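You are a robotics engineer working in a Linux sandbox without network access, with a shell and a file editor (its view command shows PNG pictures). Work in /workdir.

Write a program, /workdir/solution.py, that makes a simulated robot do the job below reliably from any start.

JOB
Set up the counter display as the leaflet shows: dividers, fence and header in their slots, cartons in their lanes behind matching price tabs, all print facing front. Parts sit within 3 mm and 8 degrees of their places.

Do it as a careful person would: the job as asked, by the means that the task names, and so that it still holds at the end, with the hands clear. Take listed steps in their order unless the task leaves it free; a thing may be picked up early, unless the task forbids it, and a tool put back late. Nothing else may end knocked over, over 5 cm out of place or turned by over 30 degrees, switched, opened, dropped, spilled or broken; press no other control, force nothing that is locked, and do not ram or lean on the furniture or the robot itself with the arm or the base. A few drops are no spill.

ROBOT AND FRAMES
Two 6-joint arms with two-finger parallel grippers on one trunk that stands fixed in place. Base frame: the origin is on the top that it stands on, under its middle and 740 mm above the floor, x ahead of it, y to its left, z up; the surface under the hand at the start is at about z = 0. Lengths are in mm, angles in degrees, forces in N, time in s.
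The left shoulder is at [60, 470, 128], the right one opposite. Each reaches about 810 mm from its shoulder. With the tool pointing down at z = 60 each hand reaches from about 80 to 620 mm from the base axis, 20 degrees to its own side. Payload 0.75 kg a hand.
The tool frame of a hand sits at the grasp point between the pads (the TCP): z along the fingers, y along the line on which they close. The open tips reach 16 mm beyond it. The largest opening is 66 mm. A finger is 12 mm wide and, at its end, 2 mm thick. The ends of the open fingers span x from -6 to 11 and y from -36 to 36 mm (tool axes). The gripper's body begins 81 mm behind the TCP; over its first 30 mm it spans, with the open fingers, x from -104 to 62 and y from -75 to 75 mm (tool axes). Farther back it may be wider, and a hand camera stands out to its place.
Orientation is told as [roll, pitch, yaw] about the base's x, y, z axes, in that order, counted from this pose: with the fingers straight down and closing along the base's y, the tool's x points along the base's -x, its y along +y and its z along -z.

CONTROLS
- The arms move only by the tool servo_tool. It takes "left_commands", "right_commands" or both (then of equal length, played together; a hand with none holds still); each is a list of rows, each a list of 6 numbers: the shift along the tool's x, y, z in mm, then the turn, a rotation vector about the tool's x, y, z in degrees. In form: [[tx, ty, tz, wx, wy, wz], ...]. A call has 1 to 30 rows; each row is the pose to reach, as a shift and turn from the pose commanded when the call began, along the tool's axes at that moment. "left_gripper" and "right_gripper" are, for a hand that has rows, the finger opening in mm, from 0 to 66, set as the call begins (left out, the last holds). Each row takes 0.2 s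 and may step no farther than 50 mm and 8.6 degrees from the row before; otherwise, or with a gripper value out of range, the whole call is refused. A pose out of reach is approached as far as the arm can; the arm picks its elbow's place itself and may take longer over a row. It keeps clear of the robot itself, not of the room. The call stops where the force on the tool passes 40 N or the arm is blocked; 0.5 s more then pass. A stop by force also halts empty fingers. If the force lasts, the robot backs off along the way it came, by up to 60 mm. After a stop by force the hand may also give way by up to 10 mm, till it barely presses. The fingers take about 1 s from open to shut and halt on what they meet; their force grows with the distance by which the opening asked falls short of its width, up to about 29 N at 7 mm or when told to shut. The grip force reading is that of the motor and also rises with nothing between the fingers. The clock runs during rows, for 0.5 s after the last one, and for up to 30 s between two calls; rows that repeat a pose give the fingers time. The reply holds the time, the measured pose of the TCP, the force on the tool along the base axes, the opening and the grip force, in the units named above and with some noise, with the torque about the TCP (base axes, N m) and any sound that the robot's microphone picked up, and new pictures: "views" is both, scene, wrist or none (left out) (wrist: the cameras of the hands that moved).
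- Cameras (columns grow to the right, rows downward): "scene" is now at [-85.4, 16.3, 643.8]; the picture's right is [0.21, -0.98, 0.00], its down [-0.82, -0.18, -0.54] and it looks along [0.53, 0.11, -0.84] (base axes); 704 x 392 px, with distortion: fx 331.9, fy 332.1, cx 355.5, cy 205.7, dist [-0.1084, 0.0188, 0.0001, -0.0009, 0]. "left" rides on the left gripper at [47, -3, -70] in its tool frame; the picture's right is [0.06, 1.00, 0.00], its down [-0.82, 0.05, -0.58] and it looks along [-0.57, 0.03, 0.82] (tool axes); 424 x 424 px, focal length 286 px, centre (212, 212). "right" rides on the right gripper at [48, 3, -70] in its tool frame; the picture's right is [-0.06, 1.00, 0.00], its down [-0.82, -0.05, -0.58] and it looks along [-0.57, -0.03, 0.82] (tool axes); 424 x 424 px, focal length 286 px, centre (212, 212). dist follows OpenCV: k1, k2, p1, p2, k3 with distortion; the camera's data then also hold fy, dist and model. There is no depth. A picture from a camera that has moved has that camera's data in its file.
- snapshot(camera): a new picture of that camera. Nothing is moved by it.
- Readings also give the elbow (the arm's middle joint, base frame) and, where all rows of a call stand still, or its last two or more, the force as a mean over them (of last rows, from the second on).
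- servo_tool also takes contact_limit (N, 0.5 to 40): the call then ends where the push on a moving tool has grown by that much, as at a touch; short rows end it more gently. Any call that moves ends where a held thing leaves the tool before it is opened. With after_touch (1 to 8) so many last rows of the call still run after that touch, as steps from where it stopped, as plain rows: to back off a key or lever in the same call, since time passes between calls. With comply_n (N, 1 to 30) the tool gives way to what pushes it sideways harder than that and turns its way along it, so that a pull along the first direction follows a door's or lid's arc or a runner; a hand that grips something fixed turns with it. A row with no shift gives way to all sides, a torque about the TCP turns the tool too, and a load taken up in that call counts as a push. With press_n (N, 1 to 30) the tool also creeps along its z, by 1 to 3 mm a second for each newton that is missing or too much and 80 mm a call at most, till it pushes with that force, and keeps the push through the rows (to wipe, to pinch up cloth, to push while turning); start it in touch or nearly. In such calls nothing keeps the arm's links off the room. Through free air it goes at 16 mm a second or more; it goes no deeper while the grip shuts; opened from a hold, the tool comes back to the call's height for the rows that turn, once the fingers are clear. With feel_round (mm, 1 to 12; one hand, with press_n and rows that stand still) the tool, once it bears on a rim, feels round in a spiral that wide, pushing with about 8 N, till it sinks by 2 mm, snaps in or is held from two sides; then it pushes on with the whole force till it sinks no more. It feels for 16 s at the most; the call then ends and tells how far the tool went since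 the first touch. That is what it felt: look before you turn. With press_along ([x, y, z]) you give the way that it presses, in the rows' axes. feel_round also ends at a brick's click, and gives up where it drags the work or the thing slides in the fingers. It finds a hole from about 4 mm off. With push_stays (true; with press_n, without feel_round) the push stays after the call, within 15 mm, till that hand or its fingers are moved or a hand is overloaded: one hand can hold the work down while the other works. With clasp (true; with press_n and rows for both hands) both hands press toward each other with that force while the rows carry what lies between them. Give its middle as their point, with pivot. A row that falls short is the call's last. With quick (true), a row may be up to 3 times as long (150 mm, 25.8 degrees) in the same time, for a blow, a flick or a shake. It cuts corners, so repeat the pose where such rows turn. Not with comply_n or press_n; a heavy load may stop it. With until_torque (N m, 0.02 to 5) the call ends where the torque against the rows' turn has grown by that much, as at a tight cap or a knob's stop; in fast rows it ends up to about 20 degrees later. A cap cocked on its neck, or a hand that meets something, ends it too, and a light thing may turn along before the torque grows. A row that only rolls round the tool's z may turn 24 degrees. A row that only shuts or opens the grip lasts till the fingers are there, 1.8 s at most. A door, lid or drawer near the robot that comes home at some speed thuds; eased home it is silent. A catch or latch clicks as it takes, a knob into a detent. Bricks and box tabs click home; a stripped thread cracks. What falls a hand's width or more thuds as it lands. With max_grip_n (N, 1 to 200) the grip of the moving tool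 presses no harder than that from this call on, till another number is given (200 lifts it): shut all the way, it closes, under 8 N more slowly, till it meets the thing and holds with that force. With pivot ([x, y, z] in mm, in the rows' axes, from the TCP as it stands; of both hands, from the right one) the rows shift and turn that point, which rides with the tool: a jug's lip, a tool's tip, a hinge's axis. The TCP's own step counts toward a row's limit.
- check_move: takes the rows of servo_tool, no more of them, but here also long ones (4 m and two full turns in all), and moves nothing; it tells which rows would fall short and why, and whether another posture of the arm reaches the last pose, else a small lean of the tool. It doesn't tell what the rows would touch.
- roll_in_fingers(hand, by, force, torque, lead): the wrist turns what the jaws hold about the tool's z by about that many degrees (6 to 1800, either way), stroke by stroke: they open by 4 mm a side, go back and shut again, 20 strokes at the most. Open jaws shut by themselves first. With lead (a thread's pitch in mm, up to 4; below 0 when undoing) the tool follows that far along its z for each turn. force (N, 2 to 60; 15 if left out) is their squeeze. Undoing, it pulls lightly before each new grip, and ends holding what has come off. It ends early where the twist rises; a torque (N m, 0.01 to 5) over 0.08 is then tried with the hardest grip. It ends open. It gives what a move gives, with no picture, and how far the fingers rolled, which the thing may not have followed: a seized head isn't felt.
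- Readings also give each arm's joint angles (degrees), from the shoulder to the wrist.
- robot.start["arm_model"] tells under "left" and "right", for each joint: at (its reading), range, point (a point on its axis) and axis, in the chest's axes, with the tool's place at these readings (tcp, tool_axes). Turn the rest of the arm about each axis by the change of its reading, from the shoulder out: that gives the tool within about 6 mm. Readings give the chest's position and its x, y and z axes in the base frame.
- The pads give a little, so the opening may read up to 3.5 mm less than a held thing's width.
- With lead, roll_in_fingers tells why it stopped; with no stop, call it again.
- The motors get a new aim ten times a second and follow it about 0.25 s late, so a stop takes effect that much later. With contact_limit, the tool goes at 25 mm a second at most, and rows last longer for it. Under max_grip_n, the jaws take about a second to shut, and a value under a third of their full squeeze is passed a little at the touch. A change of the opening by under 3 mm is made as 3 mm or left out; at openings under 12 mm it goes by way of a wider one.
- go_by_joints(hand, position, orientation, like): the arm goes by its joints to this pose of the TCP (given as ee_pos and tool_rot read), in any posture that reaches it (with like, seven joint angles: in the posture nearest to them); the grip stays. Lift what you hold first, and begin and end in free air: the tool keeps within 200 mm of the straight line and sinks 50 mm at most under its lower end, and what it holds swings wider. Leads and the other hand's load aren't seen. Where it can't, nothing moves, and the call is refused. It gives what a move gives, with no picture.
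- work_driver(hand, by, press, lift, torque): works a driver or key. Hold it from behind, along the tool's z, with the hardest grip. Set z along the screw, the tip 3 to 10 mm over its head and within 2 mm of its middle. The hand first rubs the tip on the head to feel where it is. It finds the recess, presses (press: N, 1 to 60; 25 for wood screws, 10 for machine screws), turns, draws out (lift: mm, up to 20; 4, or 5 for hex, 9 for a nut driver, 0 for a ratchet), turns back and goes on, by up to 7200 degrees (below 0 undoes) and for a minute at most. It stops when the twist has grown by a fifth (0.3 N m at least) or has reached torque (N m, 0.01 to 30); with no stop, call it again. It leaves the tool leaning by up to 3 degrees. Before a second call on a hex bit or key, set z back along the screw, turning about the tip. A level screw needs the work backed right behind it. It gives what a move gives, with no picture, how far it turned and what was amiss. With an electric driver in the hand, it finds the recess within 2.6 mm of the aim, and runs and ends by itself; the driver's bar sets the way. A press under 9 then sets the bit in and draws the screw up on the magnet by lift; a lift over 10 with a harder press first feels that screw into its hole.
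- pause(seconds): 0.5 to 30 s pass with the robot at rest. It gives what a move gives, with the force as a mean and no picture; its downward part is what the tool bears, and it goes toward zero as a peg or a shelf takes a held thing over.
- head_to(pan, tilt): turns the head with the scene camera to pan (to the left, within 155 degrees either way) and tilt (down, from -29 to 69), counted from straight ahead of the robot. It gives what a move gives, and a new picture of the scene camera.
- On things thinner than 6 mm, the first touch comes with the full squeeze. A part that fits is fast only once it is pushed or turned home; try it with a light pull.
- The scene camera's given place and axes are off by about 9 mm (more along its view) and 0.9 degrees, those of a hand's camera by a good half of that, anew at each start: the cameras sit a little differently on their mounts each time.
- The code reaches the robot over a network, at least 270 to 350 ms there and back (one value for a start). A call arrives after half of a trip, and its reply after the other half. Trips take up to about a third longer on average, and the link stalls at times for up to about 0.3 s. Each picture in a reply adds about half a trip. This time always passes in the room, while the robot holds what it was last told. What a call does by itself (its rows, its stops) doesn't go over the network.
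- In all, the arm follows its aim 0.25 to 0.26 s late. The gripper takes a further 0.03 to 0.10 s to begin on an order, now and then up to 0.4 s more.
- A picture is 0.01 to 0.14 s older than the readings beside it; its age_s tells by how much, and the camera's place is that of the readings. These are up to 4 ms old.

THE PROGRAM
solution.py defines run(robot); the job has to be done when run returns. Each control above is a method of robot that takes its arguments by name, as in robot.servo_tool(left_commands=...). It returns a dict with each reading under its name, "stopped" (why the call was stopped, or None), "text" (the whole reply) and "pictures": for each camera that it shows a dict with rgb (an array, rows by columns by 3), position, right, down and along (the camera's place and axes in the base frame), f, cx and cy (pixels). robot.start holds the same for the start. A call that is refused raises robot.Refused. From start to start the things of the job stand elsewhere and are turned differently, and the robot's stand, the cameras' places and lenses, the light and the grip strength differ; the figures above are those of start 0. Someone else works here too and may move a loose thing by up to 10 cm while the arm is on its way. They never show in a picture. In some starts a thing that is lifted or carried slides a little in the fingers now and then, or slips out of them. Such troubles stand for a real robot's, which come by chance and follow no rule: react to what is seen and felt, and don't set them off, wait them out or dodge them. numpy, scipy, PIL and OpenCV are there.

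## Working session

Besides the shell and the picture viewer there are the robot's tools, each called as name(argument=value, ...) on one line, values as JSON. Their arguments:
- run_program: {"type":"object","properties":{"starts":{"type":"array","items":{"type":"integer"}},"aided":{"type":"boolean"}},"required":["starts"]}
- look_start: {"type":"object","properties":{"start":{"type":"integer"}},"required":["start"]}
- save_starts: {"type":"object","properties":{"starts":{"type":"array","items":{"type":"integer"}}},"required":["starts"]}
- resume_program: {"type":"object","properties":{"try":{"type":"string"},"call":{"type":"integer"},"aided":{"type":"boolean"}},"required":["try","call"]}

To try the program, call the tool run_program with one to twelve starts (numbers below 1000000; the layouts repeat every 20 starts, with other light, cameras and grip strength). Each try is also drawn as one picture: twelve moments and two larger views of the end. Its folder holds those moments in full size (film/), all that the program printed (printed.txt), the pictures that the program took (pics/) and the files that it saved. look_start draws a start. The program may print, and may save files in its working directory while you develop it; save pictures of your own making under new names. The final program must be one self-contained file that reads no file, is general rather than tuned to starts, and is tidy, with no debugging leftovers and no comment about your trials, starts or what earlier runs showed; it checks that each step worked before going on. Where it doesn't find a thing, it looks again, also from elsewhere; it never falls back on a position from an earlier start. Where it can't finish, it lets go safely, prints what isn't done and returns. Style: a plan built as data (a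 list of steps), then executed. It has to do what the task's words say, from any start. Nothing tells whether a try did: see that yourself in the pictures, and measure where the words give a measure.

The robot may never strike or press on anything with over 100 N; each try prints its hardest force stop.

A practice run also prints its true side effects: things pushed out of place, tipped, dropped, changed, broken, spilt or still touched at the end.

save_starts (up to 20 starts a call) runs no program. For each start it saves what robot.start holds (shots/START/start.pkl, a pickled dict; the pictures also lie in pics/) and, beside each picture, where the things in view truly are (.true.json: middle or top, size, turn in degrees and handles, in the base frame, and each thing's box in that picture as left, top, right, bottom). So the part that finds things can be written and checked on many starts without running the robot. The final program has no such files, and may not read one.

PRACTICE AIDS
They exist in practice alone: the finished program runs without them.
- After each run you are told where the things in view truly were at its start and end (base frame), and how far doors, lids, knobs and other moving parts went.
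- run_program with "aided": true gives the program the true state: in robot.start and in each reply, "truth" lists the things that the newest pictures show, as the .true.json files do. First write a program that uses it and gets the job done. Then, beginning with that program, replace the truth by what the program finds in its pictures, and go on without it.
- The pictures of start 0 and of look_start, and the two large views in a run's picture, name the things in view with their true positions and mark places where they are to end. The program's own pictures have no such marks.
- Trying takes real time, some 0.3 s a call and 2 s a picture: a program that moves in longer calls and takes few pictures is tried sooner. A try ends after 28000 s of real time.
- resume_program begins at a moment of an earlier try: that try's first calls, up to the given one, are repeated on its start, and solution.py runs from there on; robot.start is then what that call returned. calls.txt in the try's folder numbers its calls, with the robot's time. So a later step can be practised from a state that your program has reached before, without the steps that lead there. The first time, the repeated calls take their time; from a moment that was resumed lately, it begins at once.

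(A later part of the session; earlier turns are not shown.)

```bash
cd /workdir && ls && wc -l src/*.py && cat src/f_work.py
```

```text
build.sh
dev
pics
runs
shots
solution.py
src
src_016
start0
   131 src/a_job.py
   141 src/b_shapes.py
   232 src/c_vision.py
   236 src/d_find.py
   289 src/e_arm.py
   878 src/f_work.py
    93 src/z_dev.py
  2000 total
# ---------------------------------------------------------------------------------------------------------- work

# A leg carries a part with one arm and one grip (the tool's pose in the part's frame) to a stop: a step of the plan,
# a pose in which the part waits, or None for the other hand.
Leg = namedtuple('Leg', 'part arm grip stop cost')
SURVEY_ORDER = (HEADER, STRAWS, PEGS, LIGHTS, FENCE, DIVIDER, TEAL_TAB, PURPLE_TAB, ORANGE_TAB)
CARTON_GRIP, EDGE_GRIP = 6, 12  # N
RELAY, CROSSWISE = 30, 45  # the costs of a further leg, and of taking a carton by its front and back
RIGHTING_SPOTS = ((170, 0), (200, 170), (200, -170), (330, 250), (330, -250))
PASSING_POSES = [shift(240, 0, 205) @ turn('z', yaw + back) @ turn('y', lean)
                 for yaw in (90, 110, 70) for back in (0, 180) for lean in (35, -35)]
TRIES = 16  # legs and setbacks for one step
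GATE_TRIES = 8
ROBOT_BOXES = [(-160, 45, -45, 45, 0, 700, 'black'), (-40, 140, 390, 550, 0, 160, 'black'),
               (-40, 140, -550, -390, 0, 160, 'black')]


def leaned(yaw, tilt):
    """The tool pointing down, turned by yaw, with its fingers swung by tilt away from its camera."""
    return turn('z', yaw) @ turn('y', -tilt) @ DOWN


def reaching(height, turned):
    """The tool, turned as given, with its pads over the origin and its fingertips down at a height."""
    tips, middle = apply(turned, np.array([(-3, 0, 16), (9, 0, 16)])), apply(turned, np.array([3, 0, 8]))
    return shift(-middle[0], -middle[1], height - tips[:, 2].min()) @ turned


def grips(part, pose):
    """The ways to take a part by the face that is on top in a pose, each with its cost."""
    level = levelling(pose)
    top = part.half @ np.abs(level[:3, 2])
    yaws = {90: 0, -90: 0} if part.thin else {0: 0, 180: 0, 90: CROSSWISE, -90: CROSSWISE}
    for yaw, tilt, sign in itertools.product(yaws, (0, 10, 20, 30, 38, 45, 52), (1, -1)):
        yield (level @ reaching(top - part.kind.bite, leaned(yaw, sign * tilt)),
               yaws[yaw] + 0.3 * tilt + 2 * max(0, tilt - 38))


def edge_grips(part):
    """The ways to pinch a thin part that lies flat by two edges, so that the middle of its top edge stays free."""
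    face = turn('y', np.copysign(90, part.pose[2, 0]))
    ways = ((0, 0), (180, 0)) if part.kind.size[1] < OPEN else itertools.product((90, -90), (48, -48, 62, -62))
    grips = (shift(0, along, 0) @ face @ reaching(1, leaned(yaw, 0)) for yaw, along in ways)
    return [grip for grip in grips if width_in(part, grip) < OPEN]


def cheapest(legs):
    return min(legs, key=lambda leg: leg.cost, default=None)


def space_between(part, other):
    return part.distance(apply(other.pose, other.shell), 100)


def standing_ranges(part):
    """How far to search for a part that stands upright."""
    return (12, 1.2), (12, 1.2), 0, 0, 0, (3, 1) if max(part.kind.size) > 100 else (40, 4)


def shows_print(part, grip):
    """Whether the hand's camera looks down on the print on a carton's top in this grip."""
    return not part.thin and grip[2, 2] < -0.7 and grip[2, 0] > -0.4


def backed(tool, distance):
    """A pose above a tool's, as straight above as it can be without a shift along the line on which it closes."""
    way = (0, 0, 1) - tool[:3, 1] * tool[2, 1]
    return shift(*distance * way / norm(way)) @ tool


def sways(part, grip, size):
    """Turns about the wrist that sway a part's foot by size, across and along."""
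    foot = apply(inv(grip), part.half * (0, 0, -1)) - WRIST
    return [np.degrees(share * size * np.cross(foot, grip[axis, :3]) / (foot @ foot)) for axis, share in enumerate((1, 0.8))]


class Workshop:
    """What is known of the room, and the work that the two arms do in it."""

    def __init__(self, robot):
        self.robot = robot
        self.arms = [Arm(robot, side) for side in ('left', 'right')]
        somewhere = shift(330, 0, FLOOR)
        self.tray, self.board, self.table, self.leaflet = (
            Body(boxes, somewhere) for boxes in (tray_boxes(), BOARD_BOXES, TABLE_BOXES, LEAFLET_BOXES))
        self.trunk = Body(ROBOT_BOXES, np.eye(4))
        self.racks, self.loose, self.placed = [], [], {}
        self.head_pose, self.head_white = None, None
        self.ready = False
        self.leg = None  # the one under way
        self.setbacks = 0  # in the present step

    def other(self, arm):
        return self.arms[1 - self.arms.index(arm)]

    def things(self):
        return [self.table, self.board, self.tray, *self.racks, *self.loose, *self.placed.values()]

    def obstacles(self, but=None):
        return [body for body in self.things() if body is not but] + [self.leaflet, self.trunk]

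    def neighbours(self, part):
        return [body for body in self.obstacles(part) if body not in (self.table, self.board)]

    def scene(self, arm):
        """All that an arm's camera may see."""
        return self.things() + self.other(arm).bodies()

    def ground(self, point):
        """Height of what lies under a point; None outside the work area."""
        x, y, _ = apply(inv(self.tray.pose), point)
        if not (-330 < x < BOARD[1] + 45 and -600 < y < 600):
            return None
        if -112 < x < 92 and abs(y) < 108:
            return FLOOR
        return MAT if BOARD[0] < x < BOARD[1] and BOARD[2] < y < BOARD[3] else 0

    def resting(self, part, spot, turned=np.eye(4)):
        """The pose in which a part, turned as given, touches the ground at a spot."""
        ground = self.ground(np.r_[spot[:2], 0]) or 0
        return shift(*spot[:2], ground + np.abs(turned[2, :3]) @ part.half) @ turn_of(turned)

    def pose_of(self, stop):
        if not isinstance(stop, Step):
            return stop
        return self.tray.pose @ shift(stop.x, stop.y, stop.kind.size[2] / 2) @ turn('z', stop.yaw)

    def tray_in(self, view, doubt, ranges=None):
        """Where a view shows the tray, and how well."""
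        tray = Body(tray_boxes(), self.tray.pose)
        bodies = [tray if body is self.tray else body for body in self.things()]
        fit = fit_body(tray, [view], bodies, tray.pose, (doubt, doubt, 0.01, 0.01, 0.01, doubt / 2), ranges)
        return tray.pose, fit

    def move_tray(self, pose):
        """Takes note that the tray has slid, with all that stands in it."""
        x, y, _, _, _, yaw = six(inv(self.tray.pose) @ pose)
        change = self.tray.pose @ shift(x, y, 0) @ turn('z', yaw) @ inv(self.tray.pose)
        for body in [self.tray, *self.placed.values(), *filter(self.in_tray, self.lying_about())]:
            body.pose = motion(six(change @ body.pose))

    def in_tray(self, part):
        return self.ground(part.pose[:3, 3]) == FLOOR

    def lying_about(self, kind=None):
        """The loose parts that no hand holds."""
        return [part for part in self.loose if kind in (None, part.kind) and not self.holder(part)]

    def holder(self, part):
        return next((arm for arm in self.arms if arm.load is part), None)

    def travel(self, arm, goal, **options):
        arm.travel(goal, self.obstacles(arm.load) + self.other(arm).bodies(), **options)

    def has_room(self, arm, goal, margin, gap=OPEN):
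        """Whether the hand reaches a pose and keeps clear of everything there."""
        angles, other = arm.solve(goal), self.other(arm)
        obstacles = self.obstacles() + (other.bodies() if other.load else [])
        return angles is not None and clearance(arm.points(angles, gap), obstacles, margin) >= margin

    def park(self, arm):
        goal = shift(260, -420 * arm.inward, 240) @ DOWN
        if apart(arm.tool(), goal)[0] > 30:
            self.travel(arm, goal, least=-20)

    def make_way(self, arm, part=None):
        """Parks the other arm, unless it holds out the part."""
        if not (part and self.other(arm).load is part):
            self.park(self.other(arm))

    # Getting to know the room

    def prepare(self):
        for arm in self.arms:
            high = arm.raised(arm.angles, max(240, arm.reading[2, 3]))
            arm.move([high, arm.solve(shift(260, -420 * arm.inward, 240) @ DOWN)], 40, ease=True,
                     **{arm.side + '_gripper': OPEN})
        self.find_tray()
        self.look_around()
        for arm in self.arms:
            self.calibrate(arm)
            self.park(arm)
        self.ready = True

    def find_tray(self):
        x, _, z = self.robot.start['pictures']['scene']['position']
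        tilt = np.degrees(np.arctan2(z, 330 - x))
        furniture = [self.table, self.board, self.tray]
        for pan, more in ((0, 0), (0, 8), (20, 0), (-20, 0)):
            picture = self.robot.head_to(pan=pan, tilt=float(min(tilt + more, 68)))['pictures']['scene']
            view, middle = View(picture, camera_pose(picture)), shift(330, 0, FLOOR)
            for body in furniture:
                body.pose = middle
            move = search([view], lambda seen: seen.edges(furniture, [self.tray], 4), middle,
                          ((200, 6), (280, 6), 0, 0, 0, (24, 4)))
            for body in furniture + [self.leaflet]:
                body.pose = move @ middle
            if fit_camera(view, furniture, [self.tray], view.pose, (9, 9, 12, 1, 1, 1)).share > 0.6:
                self.head_pose, self.head_white = view.pose, self.white_in(view)
                return
        raise Setback('the tray was not found')

    def white_in(self, view):
        return np.median(view.read(view.image, view.project(apply(self.tray.pose, grid((45, 5), (70, 5), 0)))[0]), 0)

    def head_view(self):
        view = View(self.robot.snapshot(camera='scene')['pictures']['scene'], self.head_pose)
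        hide(view, [body for arm in self.arms for body in arm.bodies()], 6)
        return view

    def look_around(self):
        """Clears the head camera's view, and brings what is known up to date with its picture."""
        for arm in sorted(self.arms, key=lambda arm: arm.tool()[1, 3] * arm.inward):
            self.park(arm)
        view = self.head_view()
        hide(view, [arm.load for arm in self.arms if arm.load], 6)
        pose, fit = self.tray_in(view, 3)
        if fit.share < 0.45:
            far, wide = self.tray_in(view, 50, ((110, 4), (110, 4), 0, 0, 0, (20, 4)))
            pose, fit = (far, wide) if wide.share > fit.share + 0.2 else (pose, fit)
        if fit.share > 0.45 and max(apart(pose, self.tray.pose)) > 3:
            self.move_tray(pose)
        self.survey(view, self.head_white, anew=True)

    def lacking(self, kind):
        known = self.loose + list(self.placed.values())
        return sum(step.kind is kind for step in PLAN) - sum(part.kind is kind for part in known)

    def forget(self, part):
        self.loose.remove(part)
        self.unrack(part)

    def unrack(self, part):
        """Drops the rack in which a part was thought to stand."""
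        self.racks, part.rack = [rack for rack in self.racks if rack is not part.rack], None

    def survey(self, view, white, anew=False):
        """Adds the loose parts that a view shows and that aren't known; anew, it also doubts the known ones."""
        masks = colour_masks(view, white)
        mat = np.array([(x, y, MAT - FLOOR) for x in BOARD[:2] for y in BOARD[2:]]) * (0.98, 0.98, 1)
        masks['white'] &= outline(view, apply(self.board.pose, mat))
        masks['white'] &= ~outline(view, apply(self.tray.pose, self.tray.shell), 2)
        for kind in SURVEY_ORDER:
            former = [part for part in self.lying_about(kind) if anew and not self.in_tray(part)]
            known = [part for part in self.loose + list(self.placed.values())
                     if part not in former and kind.colour in (part.kind.colour, 'white')]
            found = find_parts(view, masks, kind, known, self.ground, self.lacking(kind) + len(former))
            new = [part for part in found if all(apart(part.pose, old.pose)[0] > 10 for old in former)]
            unseen = {old: absence(view, masks, self.things(), old) * (kind is not DIVIDER) for old in former
                      if all(apart(part.pose, old.pose)[0] > 10 for part in found)}
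            for old in sorted(unseen, key=unseen.get, reverse=True):
                if unseen[old] > 0.35 or len(new) > self.lacking(kind):
                    self.forget(old)
            for part in new[:self.lacking(kind)]:
                self.add(part, view)

    def add(self, part, view):
        if part.kind is DIVIDER and part.pose[1, 0] < 0:
            part.pose = part.pose @ turn('z', 180)
        self.loose.append(part)
        part.doubted = self.ready
        if max(part.kind.size) > 50:
            fit_body(part, [view], self.things(), part.pose, (5, 5, 0.01, 0.01, 0.01, 6))
        if part.thin:
            part.rack = Body(rack_boxes(part), part.pose)
            self.racks.append(part.rack)

    def calibrate(self, arm):
        """Learns an arm's errors from pictures of the tray taken in many postures."""
        postures = ((60, 0, 0, 250), (90, 15, 0, 220), (115, 0, 10, 230), (75, -18, 0, 210), (45, 28, 0, 230),
                    (30, 0, -15, 200), (0, 12, -20, 230), (-20, -5, -10, 220), (55, 5, 20, 190))
        shots = []
        for yaw, tilt, roll, distance in postures:
            turned = turn('z', yaw * arm.inward) @ turn('x', -roll * arm.inward) @ leaned(0, tilt)
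            for aside in (25, 60, 95):
                goal = arm.aimed(turned, apply(self.tray.pose, np.array([-10, -aside * arm.inward, 0])), distance)
                if self.has_room(arm, goal, 35):
                    self.travel(arm, goal, margin=35)
                    shots.append((arm.picture(), arm.angles))
                    break
        arm.mount = fit_mount([picture for picture, _ in shots], arm.gap, arm.mount)
        for picture, angles in shots + shots:
            if any(angles is sighting[0] for sighting in arm.sightings):
                continue
            view = arm.view(picture, angles)
            wide = 4 if arm.sightings else 12
            ranges = (0, 0, (2 * wide, wide), (wide, 0.65), (wide, 0.65), (0.7 * wide, 2.7))
            fit = fit_camera(view, self.things(), [self.tray], view.pose @ inv(arm.mount), (20, 20, 20, 6, 6, 6), ranges)
            if fit.share > 0.5:
                arm.learn(angles, view.pose @ inv(arm.mount), fit.information)
                arm.white = self.white_in(view) if arm.white is None else arm.white
        if len(arm.sightings) < 3:
            raise Setback(f'the {arm.side} camera could not make out the tray')

    def sight(self, arm):
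        """A view of an arm's camera near the tray; it corrects the arm's model or, at rest, the tray's pose."""
        view = arm.view(arm.picture())
        hide(view, self.other(arm).bodies(), 2)
        expected = view.pose
        fit = fit_camera(view, self.things(), [self.tray], arm.tool(), (1.2, 1.2, 1.2, 0.3, 0.3, 0.3))
< truncated lines 319-593 >
...Setback(f'no way to grip the fallen {part.kind.name}')
        self.pick(leg)

    def hold_out(self, arm):
        """Shows the part in an arm's fingers to the other hand, with its top edge up."""
        goals = [pose @ arm.grip for pose in PASSING_POSES]
        goals = [goal for goal in goals if goal[1:3, 2] @ (arm.inward, -1) > 1.2 and arm.solve(goal) is not None]
        if not goals:
            raise Setback(f'the {arm.load.kind.name} cannot be passed on')
        self.travel(arm, goals[self.setbacks % len(goals)], margin=30)

    def hand_over(self, giver, step):
        """Passes a part that is held by its edges to the other hand, which takes it by its faces."""
        part, taker = giver.load, self.other(giver)
        self.park(taker)
        self.hold_out(giver)
        if part.marks and giver.grip[0, 2] < 0:  # its print was underneath
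            view = self.look_at(taker, part, turn_of(part.pose @ leaned(0, 0)))
            name_faces(part, [(view, colour_masks(view, taker.white))], self.scene(taker))
            giver.grip = inv(part.pose) @ giver.tool()
            if part.pose[2, 2] < 0:
                self.park(taker)
                self.hold_out(giver)
        leg = self.plan_leg(part, step)
        if not leg:
            raise Setback(f'the {part.kind.name} cannot be taken over')
        self.pick(leg)

    # Putting it in its place

    def watch(self, watcher, part, poses, angles):
        """Takes the free hand to where its camera best sees a part at the last of its poses, held at these angles."""
        worker = self.other(watcher)
        ghosts = [Part(part.kind, pose) for pose in poses]
        busy = self.obstacles(part) + ghosts + [body for q in angles for body in worker.bodies(q)]
        bodies = [body for body in self.things() if body is not part] + [ghosts[-1]] + worker.bodies(angles[-1])
        point = 0.7 * poses[-1][:3, 3] + 0.3 * self.tray.pose[:3, 3]
        best = (0, None)
        for yaw, tilt, distance in itertools.product((10, 30, 50, 70), (5, 20, 35), (220, 260, 310, 370)):
            goal = watcher.aimed(leaned(yaw * watcher.inward, tilt), point, distance)
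            q = watcher.solve(goal)
            if q is None or goal[2, 3] < 100 or clearance(watcher.points(q, OPEN), busy, 25) < 25:
                continue
            view = watcher.view(self.robot.start['pictures'][watcher.side], q)
            edges = view.edges(bodies, [ghosts[-1]], 3.5)
            slopes = view.slopes(edges, poses[-1])
            spread = inv(slopes.T @ slopes + np.eye(6)).diagonal()
            merit = 1 / (spread @ (1, 1, 0.3, *np.radians(part.half[[2, 2, 1]]) ** 2))
            best = max(best, (merit, goal), key=lambda option: option[0])
        if best[1] is None:
            raise Setback(f'no view of the place of the {part.kind.name}')
        self.travel(watcher, best[1], **{watcher.side + '_gripper': OPEN})

    def face_on(self, part):
        """Corrects how far left or right the fence or the header is by the head camera: the hands look along them."""
        if part.kind in (FENCE, HEADER):
            view, before = self.head_view(), part.pose
            fit_camera(view, self.things(), [self.tray], self.tray.pose, (3, 3, 0.01, 0.01, 0.01, 0.5))
            if fit_body(part, [view], self.things(), part.pose, (0.01, 4, 0.01, 0.01, 0.01, 0.01)).share < 0.4:
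                part.pose = before

    def fit_thin(self, part, views, frame, sigma, wide_sigma, ranges):
        """Corrects a thin part's pose; where it isn't well seen near that pose, after a wider search. Gives the share."""
        expected = part.pose
        fit = fit_body(part, views, self.things(), frame, sigma)
        if fit.share < 0.6:
            near, part.pose = part.pose, expected
            wide = fit_body(part, views, self.things(), frame, wide_sigma, ranges)
            if wide.share > fit.share + 0.08 and wide.count > 1.15 * fit.count:
                fit = wide
            else:
                part.pose = near if fit.share > 0.3 else expected
        self.face_on(part)
        return fit.share

    def measure(self, arm):
        """Corrects the pose of the part in an arm's fingers: a carton by its print, a thin part by both cameras."""
        part = arm.load
        views = [self.sight(camera) for camera in ([arm, self.other(arm)] if part.thin else [arm])]
        part.pose = expected = arm.tool() @ inv(arm.grip)
        if part.thin:
            self.fit_thin(part, views, arm.tool(), (4, 0.7, 3, 0.2, 3, 0.3), (10, 0.7, 10, 0.2, 10, 0.3),
                          ((16, 1.3), 0, (16, 1.3), 0, (24, 1.5), 0))
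        elif fit_print(part, views[0], arm.tool(), (10, 1, 10, 1, 10, 1),
                       ((12, 3), 0, (16, 4), 0, (24, 8), 0)).share < 0.4:
            part.pose, part.doubted = expected, True
            raise Setback(f'the {part.kind.name} has shifted in the fingers')
        arm.grip = inv(part.pose) @ arm.tool()

    def end_heights(self, part):
        """How high over the tray's floor a part's foot reaches at its -y end and at its +y end."""
        return apply(inv(self.tray.pose) @ part.pose, part.corners[::2])[:, 2].reshape(2, 2).max(0)

    def over(self, step, height, aside):
        """A pose above a step's place, and off it along the tray's x."""
        return self.tray.pose @ shift(aside, 0, height) @ inv(self.tray.pose) @ self.pose_of(step)

    def pass_gate(self, arm, step, rim, aside):
        """Eases the held part down past a rim; where only one end went in, the next try is nearer to that end."""
        part, along = arm.load, 0
        for attempt in range(GATE_TRIES):
            arm.settle(self.over(step, rim + 3, aside) @ shift(0, along, 0) @ arm.grip, 0.8, 3)
            for depth in (7.5, 11.5):
                goal = self.over(step, rim - depth, aside) @ shift(0, along, 0) @ arm.grip
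                if part.thin or attempt:
                    arm.feel(goal, *sways(part, arm.grip, min(3, 1.8 + 0.4 * attempt)))
                else:
                    arm.glide(goal, 1, free=False)
                self.measure(arm)
                ends = self.end_heights(part)
                if ends.max() < rim - 3.5 and apart(part.pose, self.pose_of(step))[1] < 6:
                    return
                if np.ptp(ends) > 3.5 or arm.force[2] > 4:
                    break
            if part.thin and np.ptp(ends) > 3.5:
                along = np.clip(along + np.sign(ends[0] - ends[1]), -3, 3)
            arm.glide(up(arm.tool(), max(2, rim + 6 - ends.min())), free=False)
            self.measure(arm)
        raise Setback(f'the {part.kind.name} would not go in')

    def insert(self, arm, step):
        part, (rim, aside) = arm.load, step.gates[0]
        self.travel(arm, self.over(step, rim + 16, aside) @ arm.grip)
        if part.thin:
            poses = [self.over(step, height, aside) for height in (85, 0, rim + 6)]
            angles = [arm.raised(arm.angles, (pose @ arm.grip)[2, 3]) for pose in poses]
            self.watch(self.other(arm), part, poses, angles)
        arm.glide(self.over(step, rim + 8, aside) @ arm.grip)
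        self.measure(arm)
        for rim, next_aside in step.gates:
            if next_aside != aside:
                arm.glide(self.over(step, rim + 7, aside) @ arm.grip)
            aside = next_aside
            self.pass_gate(arm, step, rim, aside)
        if not part.thin:
            arm.glide(self.over(step, 4, aside) @ arm.grip)
            arm.settle(self.over(step, 3, 0) @ arm.grip, 0.6, 3)
        arm.glide(self.over(step, -1.5 if part.thin else -0.5, 0) @ arm.grip, 1.5, free=False)
        self.measure(arm)
        if self.end_heights(part).max() > (5.5 if part.thin else 8):
            raise Setback(f'the {part.kind.name} did not go all the way down')

    def set_down(self, arm, target):
        self.travel(arm, up(target, 25) @ arm.grip)
        if arm.load.prints:
            with suppress(Setback):
                self.measure(arm)
        arm.glide(up(target, 6) @ arm.grip)
        arm.glide(up(target, -1.5) @ arm.grip, 1.5, free=False)

    def let_go(self, arm, away=None):
        """Opens the fingers and draws back to a pose, or straight up."""
        part, arm.load = arm.load, None
        arm.set_gap(min(OPEN, width_in(part, arm.grip) + 12), rows=2)
        arm.glide(up(arm.tool(), part.kind.bite + 20) if away is None else away, 6, free=False)

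    def check(self, arm, part, step):
        """Measures a part that stands free in the tray, and raises a setback unless it is at its place."""
        views = [self.sight(camera) for camera in ([self.other(arm), arm] if part.thin else [arm])]
        part.pose = place = self.pose_of(step)
        if part.thin:
            share = self.fit_thin(part, views, place, (2, 2, 2, 2, 2, 2), (2, 4, 8, 10, 2, 2),
                                  (0, (3, 1), (10, 1), (16, 2), 0, 0))
        else:
            share = fit_print(part, views[0], place, (5, 3, 8, 0.2, 0.2, 3), ((9, 3), (6, 3), (12, 4), 0, 0, 0)).share
        if share < (0.42 if part.thin else 0.5):
            part.pose, part.doubted = place, True
            raise Setback(f'the {part.kind.name} could not be made out in its place')
        if not self.is_at(part, step):
            raise Setback(f'the {part.kind.name} is off its place')

    def is_at(self, part, step):
        distance, angle = apart(part.pose, self.pose_of(step))
        return distance < (3.5 if part.thin else 2.4) and angle < 6

    # The plan's steps

    def hunt(self, kind):
        """Looks from above with the hands for a part that the head doesn't see."""
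        for arm, x, y in itertools.product(self.arms, (-90, 20, 130), (60, 190, 320)):
            spot = apply(self.tray.pose, np.array([x, -y * arm.inward, 0]))
            goals = (arm.aimed(leaned(0, tilt), spot, 270) for tilt in (-25, -10, 5))
            goal = next((goal for goal in goals if self.has_room(arm, goal, 20)), None)
            if goal is not None:
                self.make_way(arm)
                self.travel(arm, goal, **{arm.side + '_gripper': OPEN})
                self.survey(arm.view(arm.picture()), arm.white)
                if self.lying_about(kind):
                    return
        raise Setback(f'no {kind.name} was found')

    def take(self, step):
        """Picks up a part for a step, or one that is in the way, unless a close look finds the step done."""
        if not self.lying_about(step.kind):
            self.hunt(step.kind)
        for part in self.lying_about():
            if part.doubted:
                self.inspect(part)
        standing = [part for part in self.lying_about(step.kind) if not self.has_fallen(part)]
        for part in filter(self.has_fallen, self.lying_about()):
            if not part.thin:
                leg = self.righting_leg(part)
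                self.pick(leg)
                part.doubted = leg.part is part
                return
            if part.kind is step.kind and (self.in_tray(part) or not standing):
                return self.lift(part)
        leg = self.choose_leg(sorted(standing, key=lambda part: apart(part.pose, self.pose_of(step))[0]), step)
        if leg.part.kind is step.kind and not leg.part.faced:
            self.read_print(leg.arm, leg.part)
            leg = self.choose_leg([leg.part], step)
        if leg.part.kind is step.kind and self.is_at(leg.part, step):
            self.look_at(leg.arm, leg.part, turn_of(leg.part.pose @ leg.grip))
            if self.is_at(leg.part, step):
                return self.accept(leg.part, step)
        self.pick(leg)

    def accept(self, part, step):
        self.loose.remove(part)
        self.placed[step], self.setbacks = part, 0

    def deliver(self, leg, step):
        if leg.stop is None:
            self.hand_over(leg.arm, step)
        elif isinstance(leg.stop, Step):
            self.insert(leg.arm, leg.stop)
            self.let_go(leg.arm)
            self.check(leg.arm, leg.part, leg.stop)
        else:
            self.set_down(leg.arm, leg.stop)
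            self.let_go(leg.arm)
        if leg.stop is step:
            self.accept(leg.part, step)

    def advance(self, step):
        """Carries a part one leg toward the step's place."""
        self.look_around()
        if not any(arm.load for arm in self.arms):
            self.take(step)
        if any(arm.load for arm in self.arms):
            self.deliver(self.leg, step)

    def put_aside(self, arm):
        part = arm.load
        poses = (self.resting(part, spot, turn('z', yaw) @ levelling(part.pose).T)
                 for spot in self.spots(part, part.pose[:2, 3]) for yaw in (0, 90, -90, 180))
        pose = next((pose for pose in poses if self.effort(arm, part, arm.grip, pose, 30) < np.inf), None)
        if pose is not None:
            self.set_down(arm, pose)
        self.let_go(arm)

    def recover(self, setback):
        """Brings the hands straight up into free air; a carton is put aside, to be taken afresh."""
        self.setbacks += 1
        if isinstance(setback, Slip):
            part = setback.part
            part.pose, part.doubted = self.resting(part, part.pose[:3, 3], part.pose), True
        for arm in self.arms:
            try:
                if not arm.load and arm.gap < OPEN - 4:
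                    arm.set_gap(min(OPEN, arm.gap + 12), rows=2)
                if arm.tool()[2, 3] < 200:
                    arm.move([arm.raised(arm.angles, arm.tool()[2, 3] + rise) for rise in (20, 40, 60)], 8, free=False)
                if arm.load and not arm.load.thin:
                    self.put_aside(arm)
            except Slip as slip:
                self.recover(slip)
            except Setback as further:
                print(further)

    def work(self, plan):
        """Does the steps in their order; stops at one that fails time and again."""
        tries = Counter()
        while True:
            step = next((step for step in plan if step not in self.placed), None)
            tries[step] += 1
            if step is None or tries[step] > TRIES:
                return
            try:
                if not self.ready:
                    self.prepare()
                self.advance(step)
            except Setback as setback:
                print(f'{setback}; trying again')
                self.recover(setback)

    def finish(self):
        """Leaves the hands empty and clear."""
        for arm in self.arms:
            with suppress(Setback):
                if arm.load:
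                    self.put_aside(arm)
        for arm in sorted(self.arms, key=lambda arm: arm.tool()[1, 3] * arm.inward):
            with suppress(Setback):
                self.park(arm)


def run(robot):
    shop = Workshop(robot)
    shop.work(PLAN)
    shop.finish()
    for step in PLAN:
        if step not in shop.placed:
            print(f'Not done: the {step.kind.name} at x = {step.x}, y = {step.y} in the tray.')
```

```bash
cd /workdir && sed -n 316,596p src/f_work.py
```

```text
            return np.inf
        room = clearance(arm.points(low, min(OPEN, width_in(part, grip) + 10)), [*self.obstacles(part), *more], 10)
        if room < 0.5:
            return np.inf
        return 2 * (10 - room) + 0.8 * max(0, 55 - high[2]) + 0.3 * max(0, abs(low[5]) - 110) + 0.3 * max(0, low[2] - 135)

    def best_leg(self, part, start, stop):
        best = Leg(part, None, None, stop, np.inf)
        end, holder = self.pose_of(stop), start is part.pose and self.holder(part)
        arms, busy = ([self.other(holder)], holder.bodies()) if holder else (self.arms, [])
        for (grip, cost), arm in itertools.product(grips(part, start), arms):
            if (end @ grip)[2, 2] > -0.6 or isinstance(stop, Step) and not (part.thin or shows_print(part, grip)):
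                continue
            for pose, rise, more in ((end, 60, []), (start, 50, busy)):
                cost += self.effort(arm, part, grip, pose, rise, more) if cost < best.cost else 0
            if cost < best.cost:
                best = Leg(part, arm, grip, stop, cost)
        return best if best.arm else None

    def spots(self, part, near, margin=30):
        """Where a part can stand clear of all else, on the mat or before the board; the nearest first."""
        others = self.neighbours(part)
        for spot in sorted(grid((200, 10), (440, 20), 0) + (320, 0, 0), key=lambda spot: norm(spot[:2] - near)):
            heights = {self.ground(spot + corner * max(1.25, margin / 24)) for corner in part.corners}
            if heights == {MAT} or (heights == {0} and spot[0] < self.board.pose[0, 3] and abs(spot[1]) < 250):
                if clearance(apply(self.resting(part, spot), part.shell), others, margin) >= margin:
                    yield spot

    def rests(self, part):
        """Where a part can wait between two legs: the free slots that fit it, or spots near to both arms."""
        if part.thin:
            return [step for step in PLAN + [SPARE_SLOT] if step.kind.size == part.kind.size and step not in self.placed]
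        return [self.resting(part, spot) for spot in itertools.islice(self.spots(part, (170, 0)), 0, 20, 5)]

    def plan_leg(self, part, step):
        """The next leg on a part's way to its place: the last one if one arm can well do it, else one to a rest."""
        direct = self.best_leg(part, part.pose, step)
        options = [direct] if direct else []
        for rest in self.rests(part) if not direct or direct.cost > RELAY else []:
            onward = rest is not step and self.best_leg(part, self.pose_of(rest), step)
            leg = onward and self.best_leg(part, part.pose, rest)
            if leg and apart(self.pose_of(rest), part.pose)[0] > 10:
                options.append(leg._replace(cost=leg.cost + onward.cost + RELAY))
        return cheapest(options)

    def clearing_legs(self, part):
        """Legs that take aside a carton which stands too close to a part."""
        for other in sorted(self.lying_about(), key=partial(space_between, part)):
            if other is not part and not other.thin and space_between(part, other) < 45 and not self.has_fallen(other):
                spots = (spot for spot in self.spots(other, other.pose[:2, 3]) if part.distance(spot[None], 110) == 110)
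                for spot in itertools.islice(spots, 0, 30, 3):
                    yield self.best_leg(other, other.pose, self.resting(other, spot))

    def choose_leg(self, parts, step):
        legs = itertools.chain((self.plan_leg(part, step) for part in parts), *map(self.clearing_legs, parts))
        leg = next(filter(None, legs), None)
        if not leg:
            raise Setback(f'no way to grip the {step.kind.name}')
        return leg

    def righting_leg(self, part):
        """A leg that stands a fallen carton up, lays it where another leg can do that, or else makes room for it."""
        def legs(start, spots, postures):
            return filter(None, (self.best_leg(part, start, self.resting(part, spot, posture))
                                 for spot in spots for posture in postures))

        def with_onward(leg):
            onward = cheapest(legs(leg.stop, [leg.stop[:3, 3]], upright))
            return leg._replace(cost=leg.cost + (onward.cost if onward else 500))

        upright, lying, overturned = (QUARTER_TURNS[QUARTER_TURNS[:, 2, 2] == z] for z in (1, 0, -1))
        for margin in (50, 30, 15):
            free = [spot for near in RIGHTING_SPOTS for spot in itertools.islice(self.spots(part, near, margin), 1)]
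            leg = (cheapest(legs(part.pose, free, upright)) or cheapest(map(with_onward, legs(part.pose, free, lying)))
                   or cheapest(legs(part.pose, free, overturned)))
            if leg:
                return leg
        for step, other in list(self.placed.items()):
            if not other.thin and space_between(part, other) < 25:
                self.loose.append(self.placed.pop(step))
        leg = next(filter(None, self.clearing_legs(part)), None)
        if not leg:
            raise Setback(f'no way to grip the fallen {part.kind.name}')
        return leg

    def pinching_leg(self, part, pose):
        """A leg that takes a thin part, lying flat at a pose, by its edges and to the other hand."""
        legs = (Leg(part, arm, grip, None, self.effort(arm, part, grip, pose, 50))
                for arm in self.arms for grip in edge_grips(part))
        return cheapest(leg for leg in legs if leg.cost < np.inf)

    def slides(self, part):
        """Ways to draw a thin part that lies flat to where it can be pinched: arm, pose of its shut fingers, shift."""
        others, points = self.neighbours(part), apply(part.pose, part.shell)
        least = clearance(points, others, 0) - 0.7
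        for way in sorted(grid((80, 8), (80, 8), 0), key=norm):
            if (self.ground(part.pose[:3, 3] + 1.2 * way) in (MAT, self.ground(part.pose[:3, 3]))
                    and all(clearance(points + share * way, others, 0) > least for share in np.linspace(0.1, 1, 7))
                    and all(self.pinching_leg(part, shift(*share * way) @ part.pose) for share in (1, 0.7))):
                for tilt, yaw, arm in itertools.product((0, 20, -20), (0, 90, -90), self.arms):
                    tool = shift(*part.pose[:3, 3]) @ reaching(6, leaned(yaw, tilt))
                    if all(self.has_room(arm, shift(*share * way) @ tool, 3, 0) for share in (0, 0.5, 1)):
                        yield arm, tool, way

    # Taking a part

    def locate(self, part, view, arm, sigma, ranges=None):
        """Corrects a loose part's pose by a view, and tells whether the view shows it well enough for that."""
        before, frame, bodies = part.pose, part.pose @ levelling(part.pose), self.scene(arm)
        rating = None if part.thin else partial(plainness, view, colour_masks(view, arm.white), bodies, part)
        if part.prints:
            seen = fit_print(part, view, frame, sigma, [r and (r[0], 2.5 * r[1]) for r in ranges or (0,) * 6]).share > 0.4
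        else:
            fit = fit_body(part, [view], bodies, frame, sigma, ranges, rating)
            seen = fit.count >= 15 and fit.share > (1.25 - rating()[0] if rating else 0.4 if ranges else 0.33)
        part.pose = part.pose if seen else before
        if part.rack:
            part.rack.pose = part.pose
        return seen

    def lose(self, part):
        """Gives up a part's pose: one in the tray is inspected first, any other is searched for anew."""
        if not self.holder(part) and (part.doubted or not self.in_tray(part)):
            self.forget(part)
        part.doubted = True
        raise Setback(f'the {part.kind.name} is not where it was')

    def look_at(self, arm, part, turned):
        """Goes to where a camera has a good view of a part, and corrects the part's pose by it."""
        self.make_way(arm, part)
        top = part.pose[:3, 3] + (0, 0, max(part.height() - 12, 0))
        nearest = max(150, 1.15 * max(part.kind.size[:2]))
        goals = (arm.aimed(turned @ turn('y', -lean) @ turn('x', roll), top, nearest + more)
                 for lean in (0, -12, 12, -24, 24, -36, -48) for more in (0, 30, 60, 100, -20)
                 for roll in ((18, -18) if part.thin else (0,)))
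        goals = list(itertools.islice((goal for goal in goals if self.has_room(arm, goal, 20)), 3))
        if not goals:
            raise Setback(f'no view of the {part.kind.name}')
        self.travel(arm, goals[self.setbacks % len(goals)], **{arm.side + '_gripper': OPEN})
        view = arm.view(arm.picture())
        sigma = (10, 10, 0.5, 0.5, 2.5 if part.thin else 0.5, 10)  # a thin part leans in its slot
        ranges = standing_ranges(part)
        if self.holder(part):
            sigma, ranges = (5, 5, 5, 3, 3, 3), ((7.2, 1.2), (7.2, 1.2), (7.2, 1.2), (4, 4), 0, (4, 4))
        if not self.locate(part, view, arm, sigma, ranges):
            self.lose(part)
        return view

    def looks_at(self, middle):
        """Views of a point from all the sides that the cameras reach, each with its colour masks."""
        looks = {}
        for arm in sorted(self.arms, key=lambda arm: middle[1] * arm.inward):
            for yaw in range(-150, 180, 60):
                goals = (arm.aimed(leaned(yaw, tilt), middle, distance) for tilt in (10, -5, -20) for distance in (250, 210))
                goal = None if yaw in looks else next((goal for goal in goals if self.has_room(arm, goal, 40)), None)
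                if goal is not None:
                    self.make_way(arm)
                    self.travel(arm, goal, margin=35, **{arm.side + '_gripper': OPEN})
                    view = arm.view(arm.picture())
                    looks[yaw] = view, colour_masks(view, arm.white)
        return list(looks.values())

    def inspect(self, part):
        """Finds out how a part lies that may have toppled."""
        looks, before = self.looks_at(part.pose[:3, 3]), part.pose
        views = [view for view, _ in looks]
        if len(looks) < 2:
            self.lose(part)
        if not part.thin or fit_body(part, views, self.things(), before, (10, 10, 3, 3, 3, 10),
                                     standing_ranges(part)).share < 0.5:
            self.unrack(part)
            part.pose = before
            share = fit_fallen(part, looks, [body for body in self.things() if body is not part])
            if part.thin:
                share = 0.15 + fit_body(part, views, self.things(), part.pose, (4, 4, 4, 6, 6, 6)).share
            if share < 0.5:
                self.lose(part)
        name_faces(part, looks, self.things())
        part.doubted, part.faced, part.prints = False, True, None
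        level = part.pose @ levelling(part.pose)
        flat = turn('z', np.degrees(np.arctan2(level[1, 0], level[0, 0]))) @ levelling(part.pose).T
        flat = self.resting(part, part.pose[:3, 3], flat)
        if max(apart(part.pose, flat)) < (3 if part.thin else 9):
            part.pose = flat

    def has_fallen(self, part):
        if part.thin:
            return part.pose[2, 2] < 0.75
        return part.pose[2, 2] < 0.985 or part.pose[2, 3] > self.resting(part, part.pose[:3, 3])[2, 3] + 8

    def read_print(self, arm, part):
        """Finds out which way a part's print faces."""
        for yaw in sorted((0, 180), key=lambda yaw: -(part.pose @ turn('z', yaw))[0, 0]):
            view = self.look_at(arm, part, turn_of(part.pose @ leaned(yaw, 0)))
            side = print_side(view, colour_masks(view, arm.white), self.scene(arm), part)
            if side:
                part.pose, part.faced, part.prints = part.pose @ turn('z', 90 - 90 * side), True, None
                return
        raise Setback(f"the {part.kind.name}'s print could not be made out")

    def pick(self, leg):
        part, arm, grip = leg.part, leg.arm, leg.grip
        if not shows_print(part, grip):
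            part.prints = None
        fallen, giver, by_edges = self.has_fallen(part), self.holder(part), leg.stop is None
        self.make_way(arm, part)
        if not fallen:
            self.look_at(arm, part, turn_of(part.pose @ grip))
        above, opening = part.kind.bite + 14, min(OPEN, width_in(part, grip) + (9 if by_edges else 16))
        self.travel(arm, backed(part.pose @ grip, above), **{arm.side + '_gripper': max(opening, 40)})
        view = arm.view(arm.picture())
        if not self.locate(part, view, arm, (2, 2, 1, 1, 1, 2) if by_edges or giver else (1, 1, 0.3, 0.3, 0.3, 0.5)):
            if not (part.thin or fallen) or absence(view, colour_masks(view, arm.white), self.things(), part) > 0.3:
                self.lose(part)
        if shows_print(part, grip):
            learn_print(part, view)
        if arm.gap > opening + 3:
            arm.set_gap(opening)
        arm.glide(backed(part.pose @ grip, above - 8))
        arm.settle(part.pose @ grip, 0.9)
        if by_edges:  # the fingertips go down onto what it lies on
            arm.glide(part.pose @ grip @ shift(0, 0, 6), 1, free=False)
        held = six(inv(part.pose @ grip) @ arm.tool())
        arm.set_gap(0, EDGE_GRIP if by_edges else 200 if part.thin else CARTON_GRIP, rows=8)
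        if not max(1, width_in(part, grip) - 5) < arm.gap < width_in(part, grip) + 3:
            part.doubted = True
            raise Setback(f'the fingers did not close on the {part.kind.name}')
        part.pose = arm.tool() @ inv(grip @ motion(held * (1, 0, 1, 0, 1, 0)))  # the pads turn it and centre it
        if part.prints:
            view = arm.view(arm.picture())
            self.locate(part, view, arm, (2, 1, 2, 0.05, 0.05, 0.5))
            learn_print(part, view)
        arm.load, arm.grip, part.rack, self.leg = part, inv(part.pose) @ arm.tool(), None, leg
        part.doubted = False
        if giver:
            self.let_go(giver, giver.tool() @ shift(0, 0, -40))
        else:
            arm.glide(up(arm.tool(), 30), free=False)

    def slide(self, part, arm, tool, way):
        """Draws a part along the ground under the shut fingertips."""
        self.make_way(arm)
        arm.set_gap(0, CARTON_GRIP)
        self.travel(arm, up(tool, 25))
        arm.settle(tool, 1.5)
        part.doubted = True
        arm.glide(up(tool, -10), 1, free=False)
        arm.glide(shift(*way) @ up(tool, -10), 2, free=False)
        arm.glide(up(arm.tool(), 35), free=False)
        part.pose = shift(*way) @ part.pose

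    def lift(self, part):
        """Pinches a thin part that lies flat; where there is no room for that, moves it or a neighbour aside."""
        leg = self.pinching_leg(part, part.pose)
        way = None if leg else next(self.slides(part), None)
        if way:
            return self.slide(part, *way)
        leg = leg or next(filter(None, self.clearing_legs(part)), None)
        if not leg:
            raise Setback(f'no way to grip the fallen {part.kind.name}')
        self.pick(leg)

    def hold_out(self, arm):
        """Shows the part in an arm's fingers to the other hand, with its top edge up."""
        goals = [pose @ arm.grip for pose in PASSING_POSES]
        goals = [goal for goal in goals if goal[1:3, 2] @ (arm.inward, -1) > 1.2 and arm.solve(goal) is not None]
        if not goals:
            raise Setback(f'the {arm.load.kind.name} cannot be passed on')
        self.travel(arm, goals[self.setbacks % len(goals)], margin=30)

    def hand_over(self, giver, step):
        """Passes a part that is held by its edges to the other hand, which takes it by its faces."""
        part, taker = giver.load, self.other(giver)
        self.park(taker)
        self.hold_out(giver)
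        if part.marks and giver.grip[0, 2] < 0:  # its print was underneath
            view = self.look_at(taker, part, turn_of(part.pose @ leaned(0, 0)))
            name_faces(part, [(view, colour_masks(view, taker.white))], self.scene(taker))
            giver.grip = inv(part.pose) @ giver.tool()
            if part.pose[2, 2] < 0:
                self.park(taker)
```

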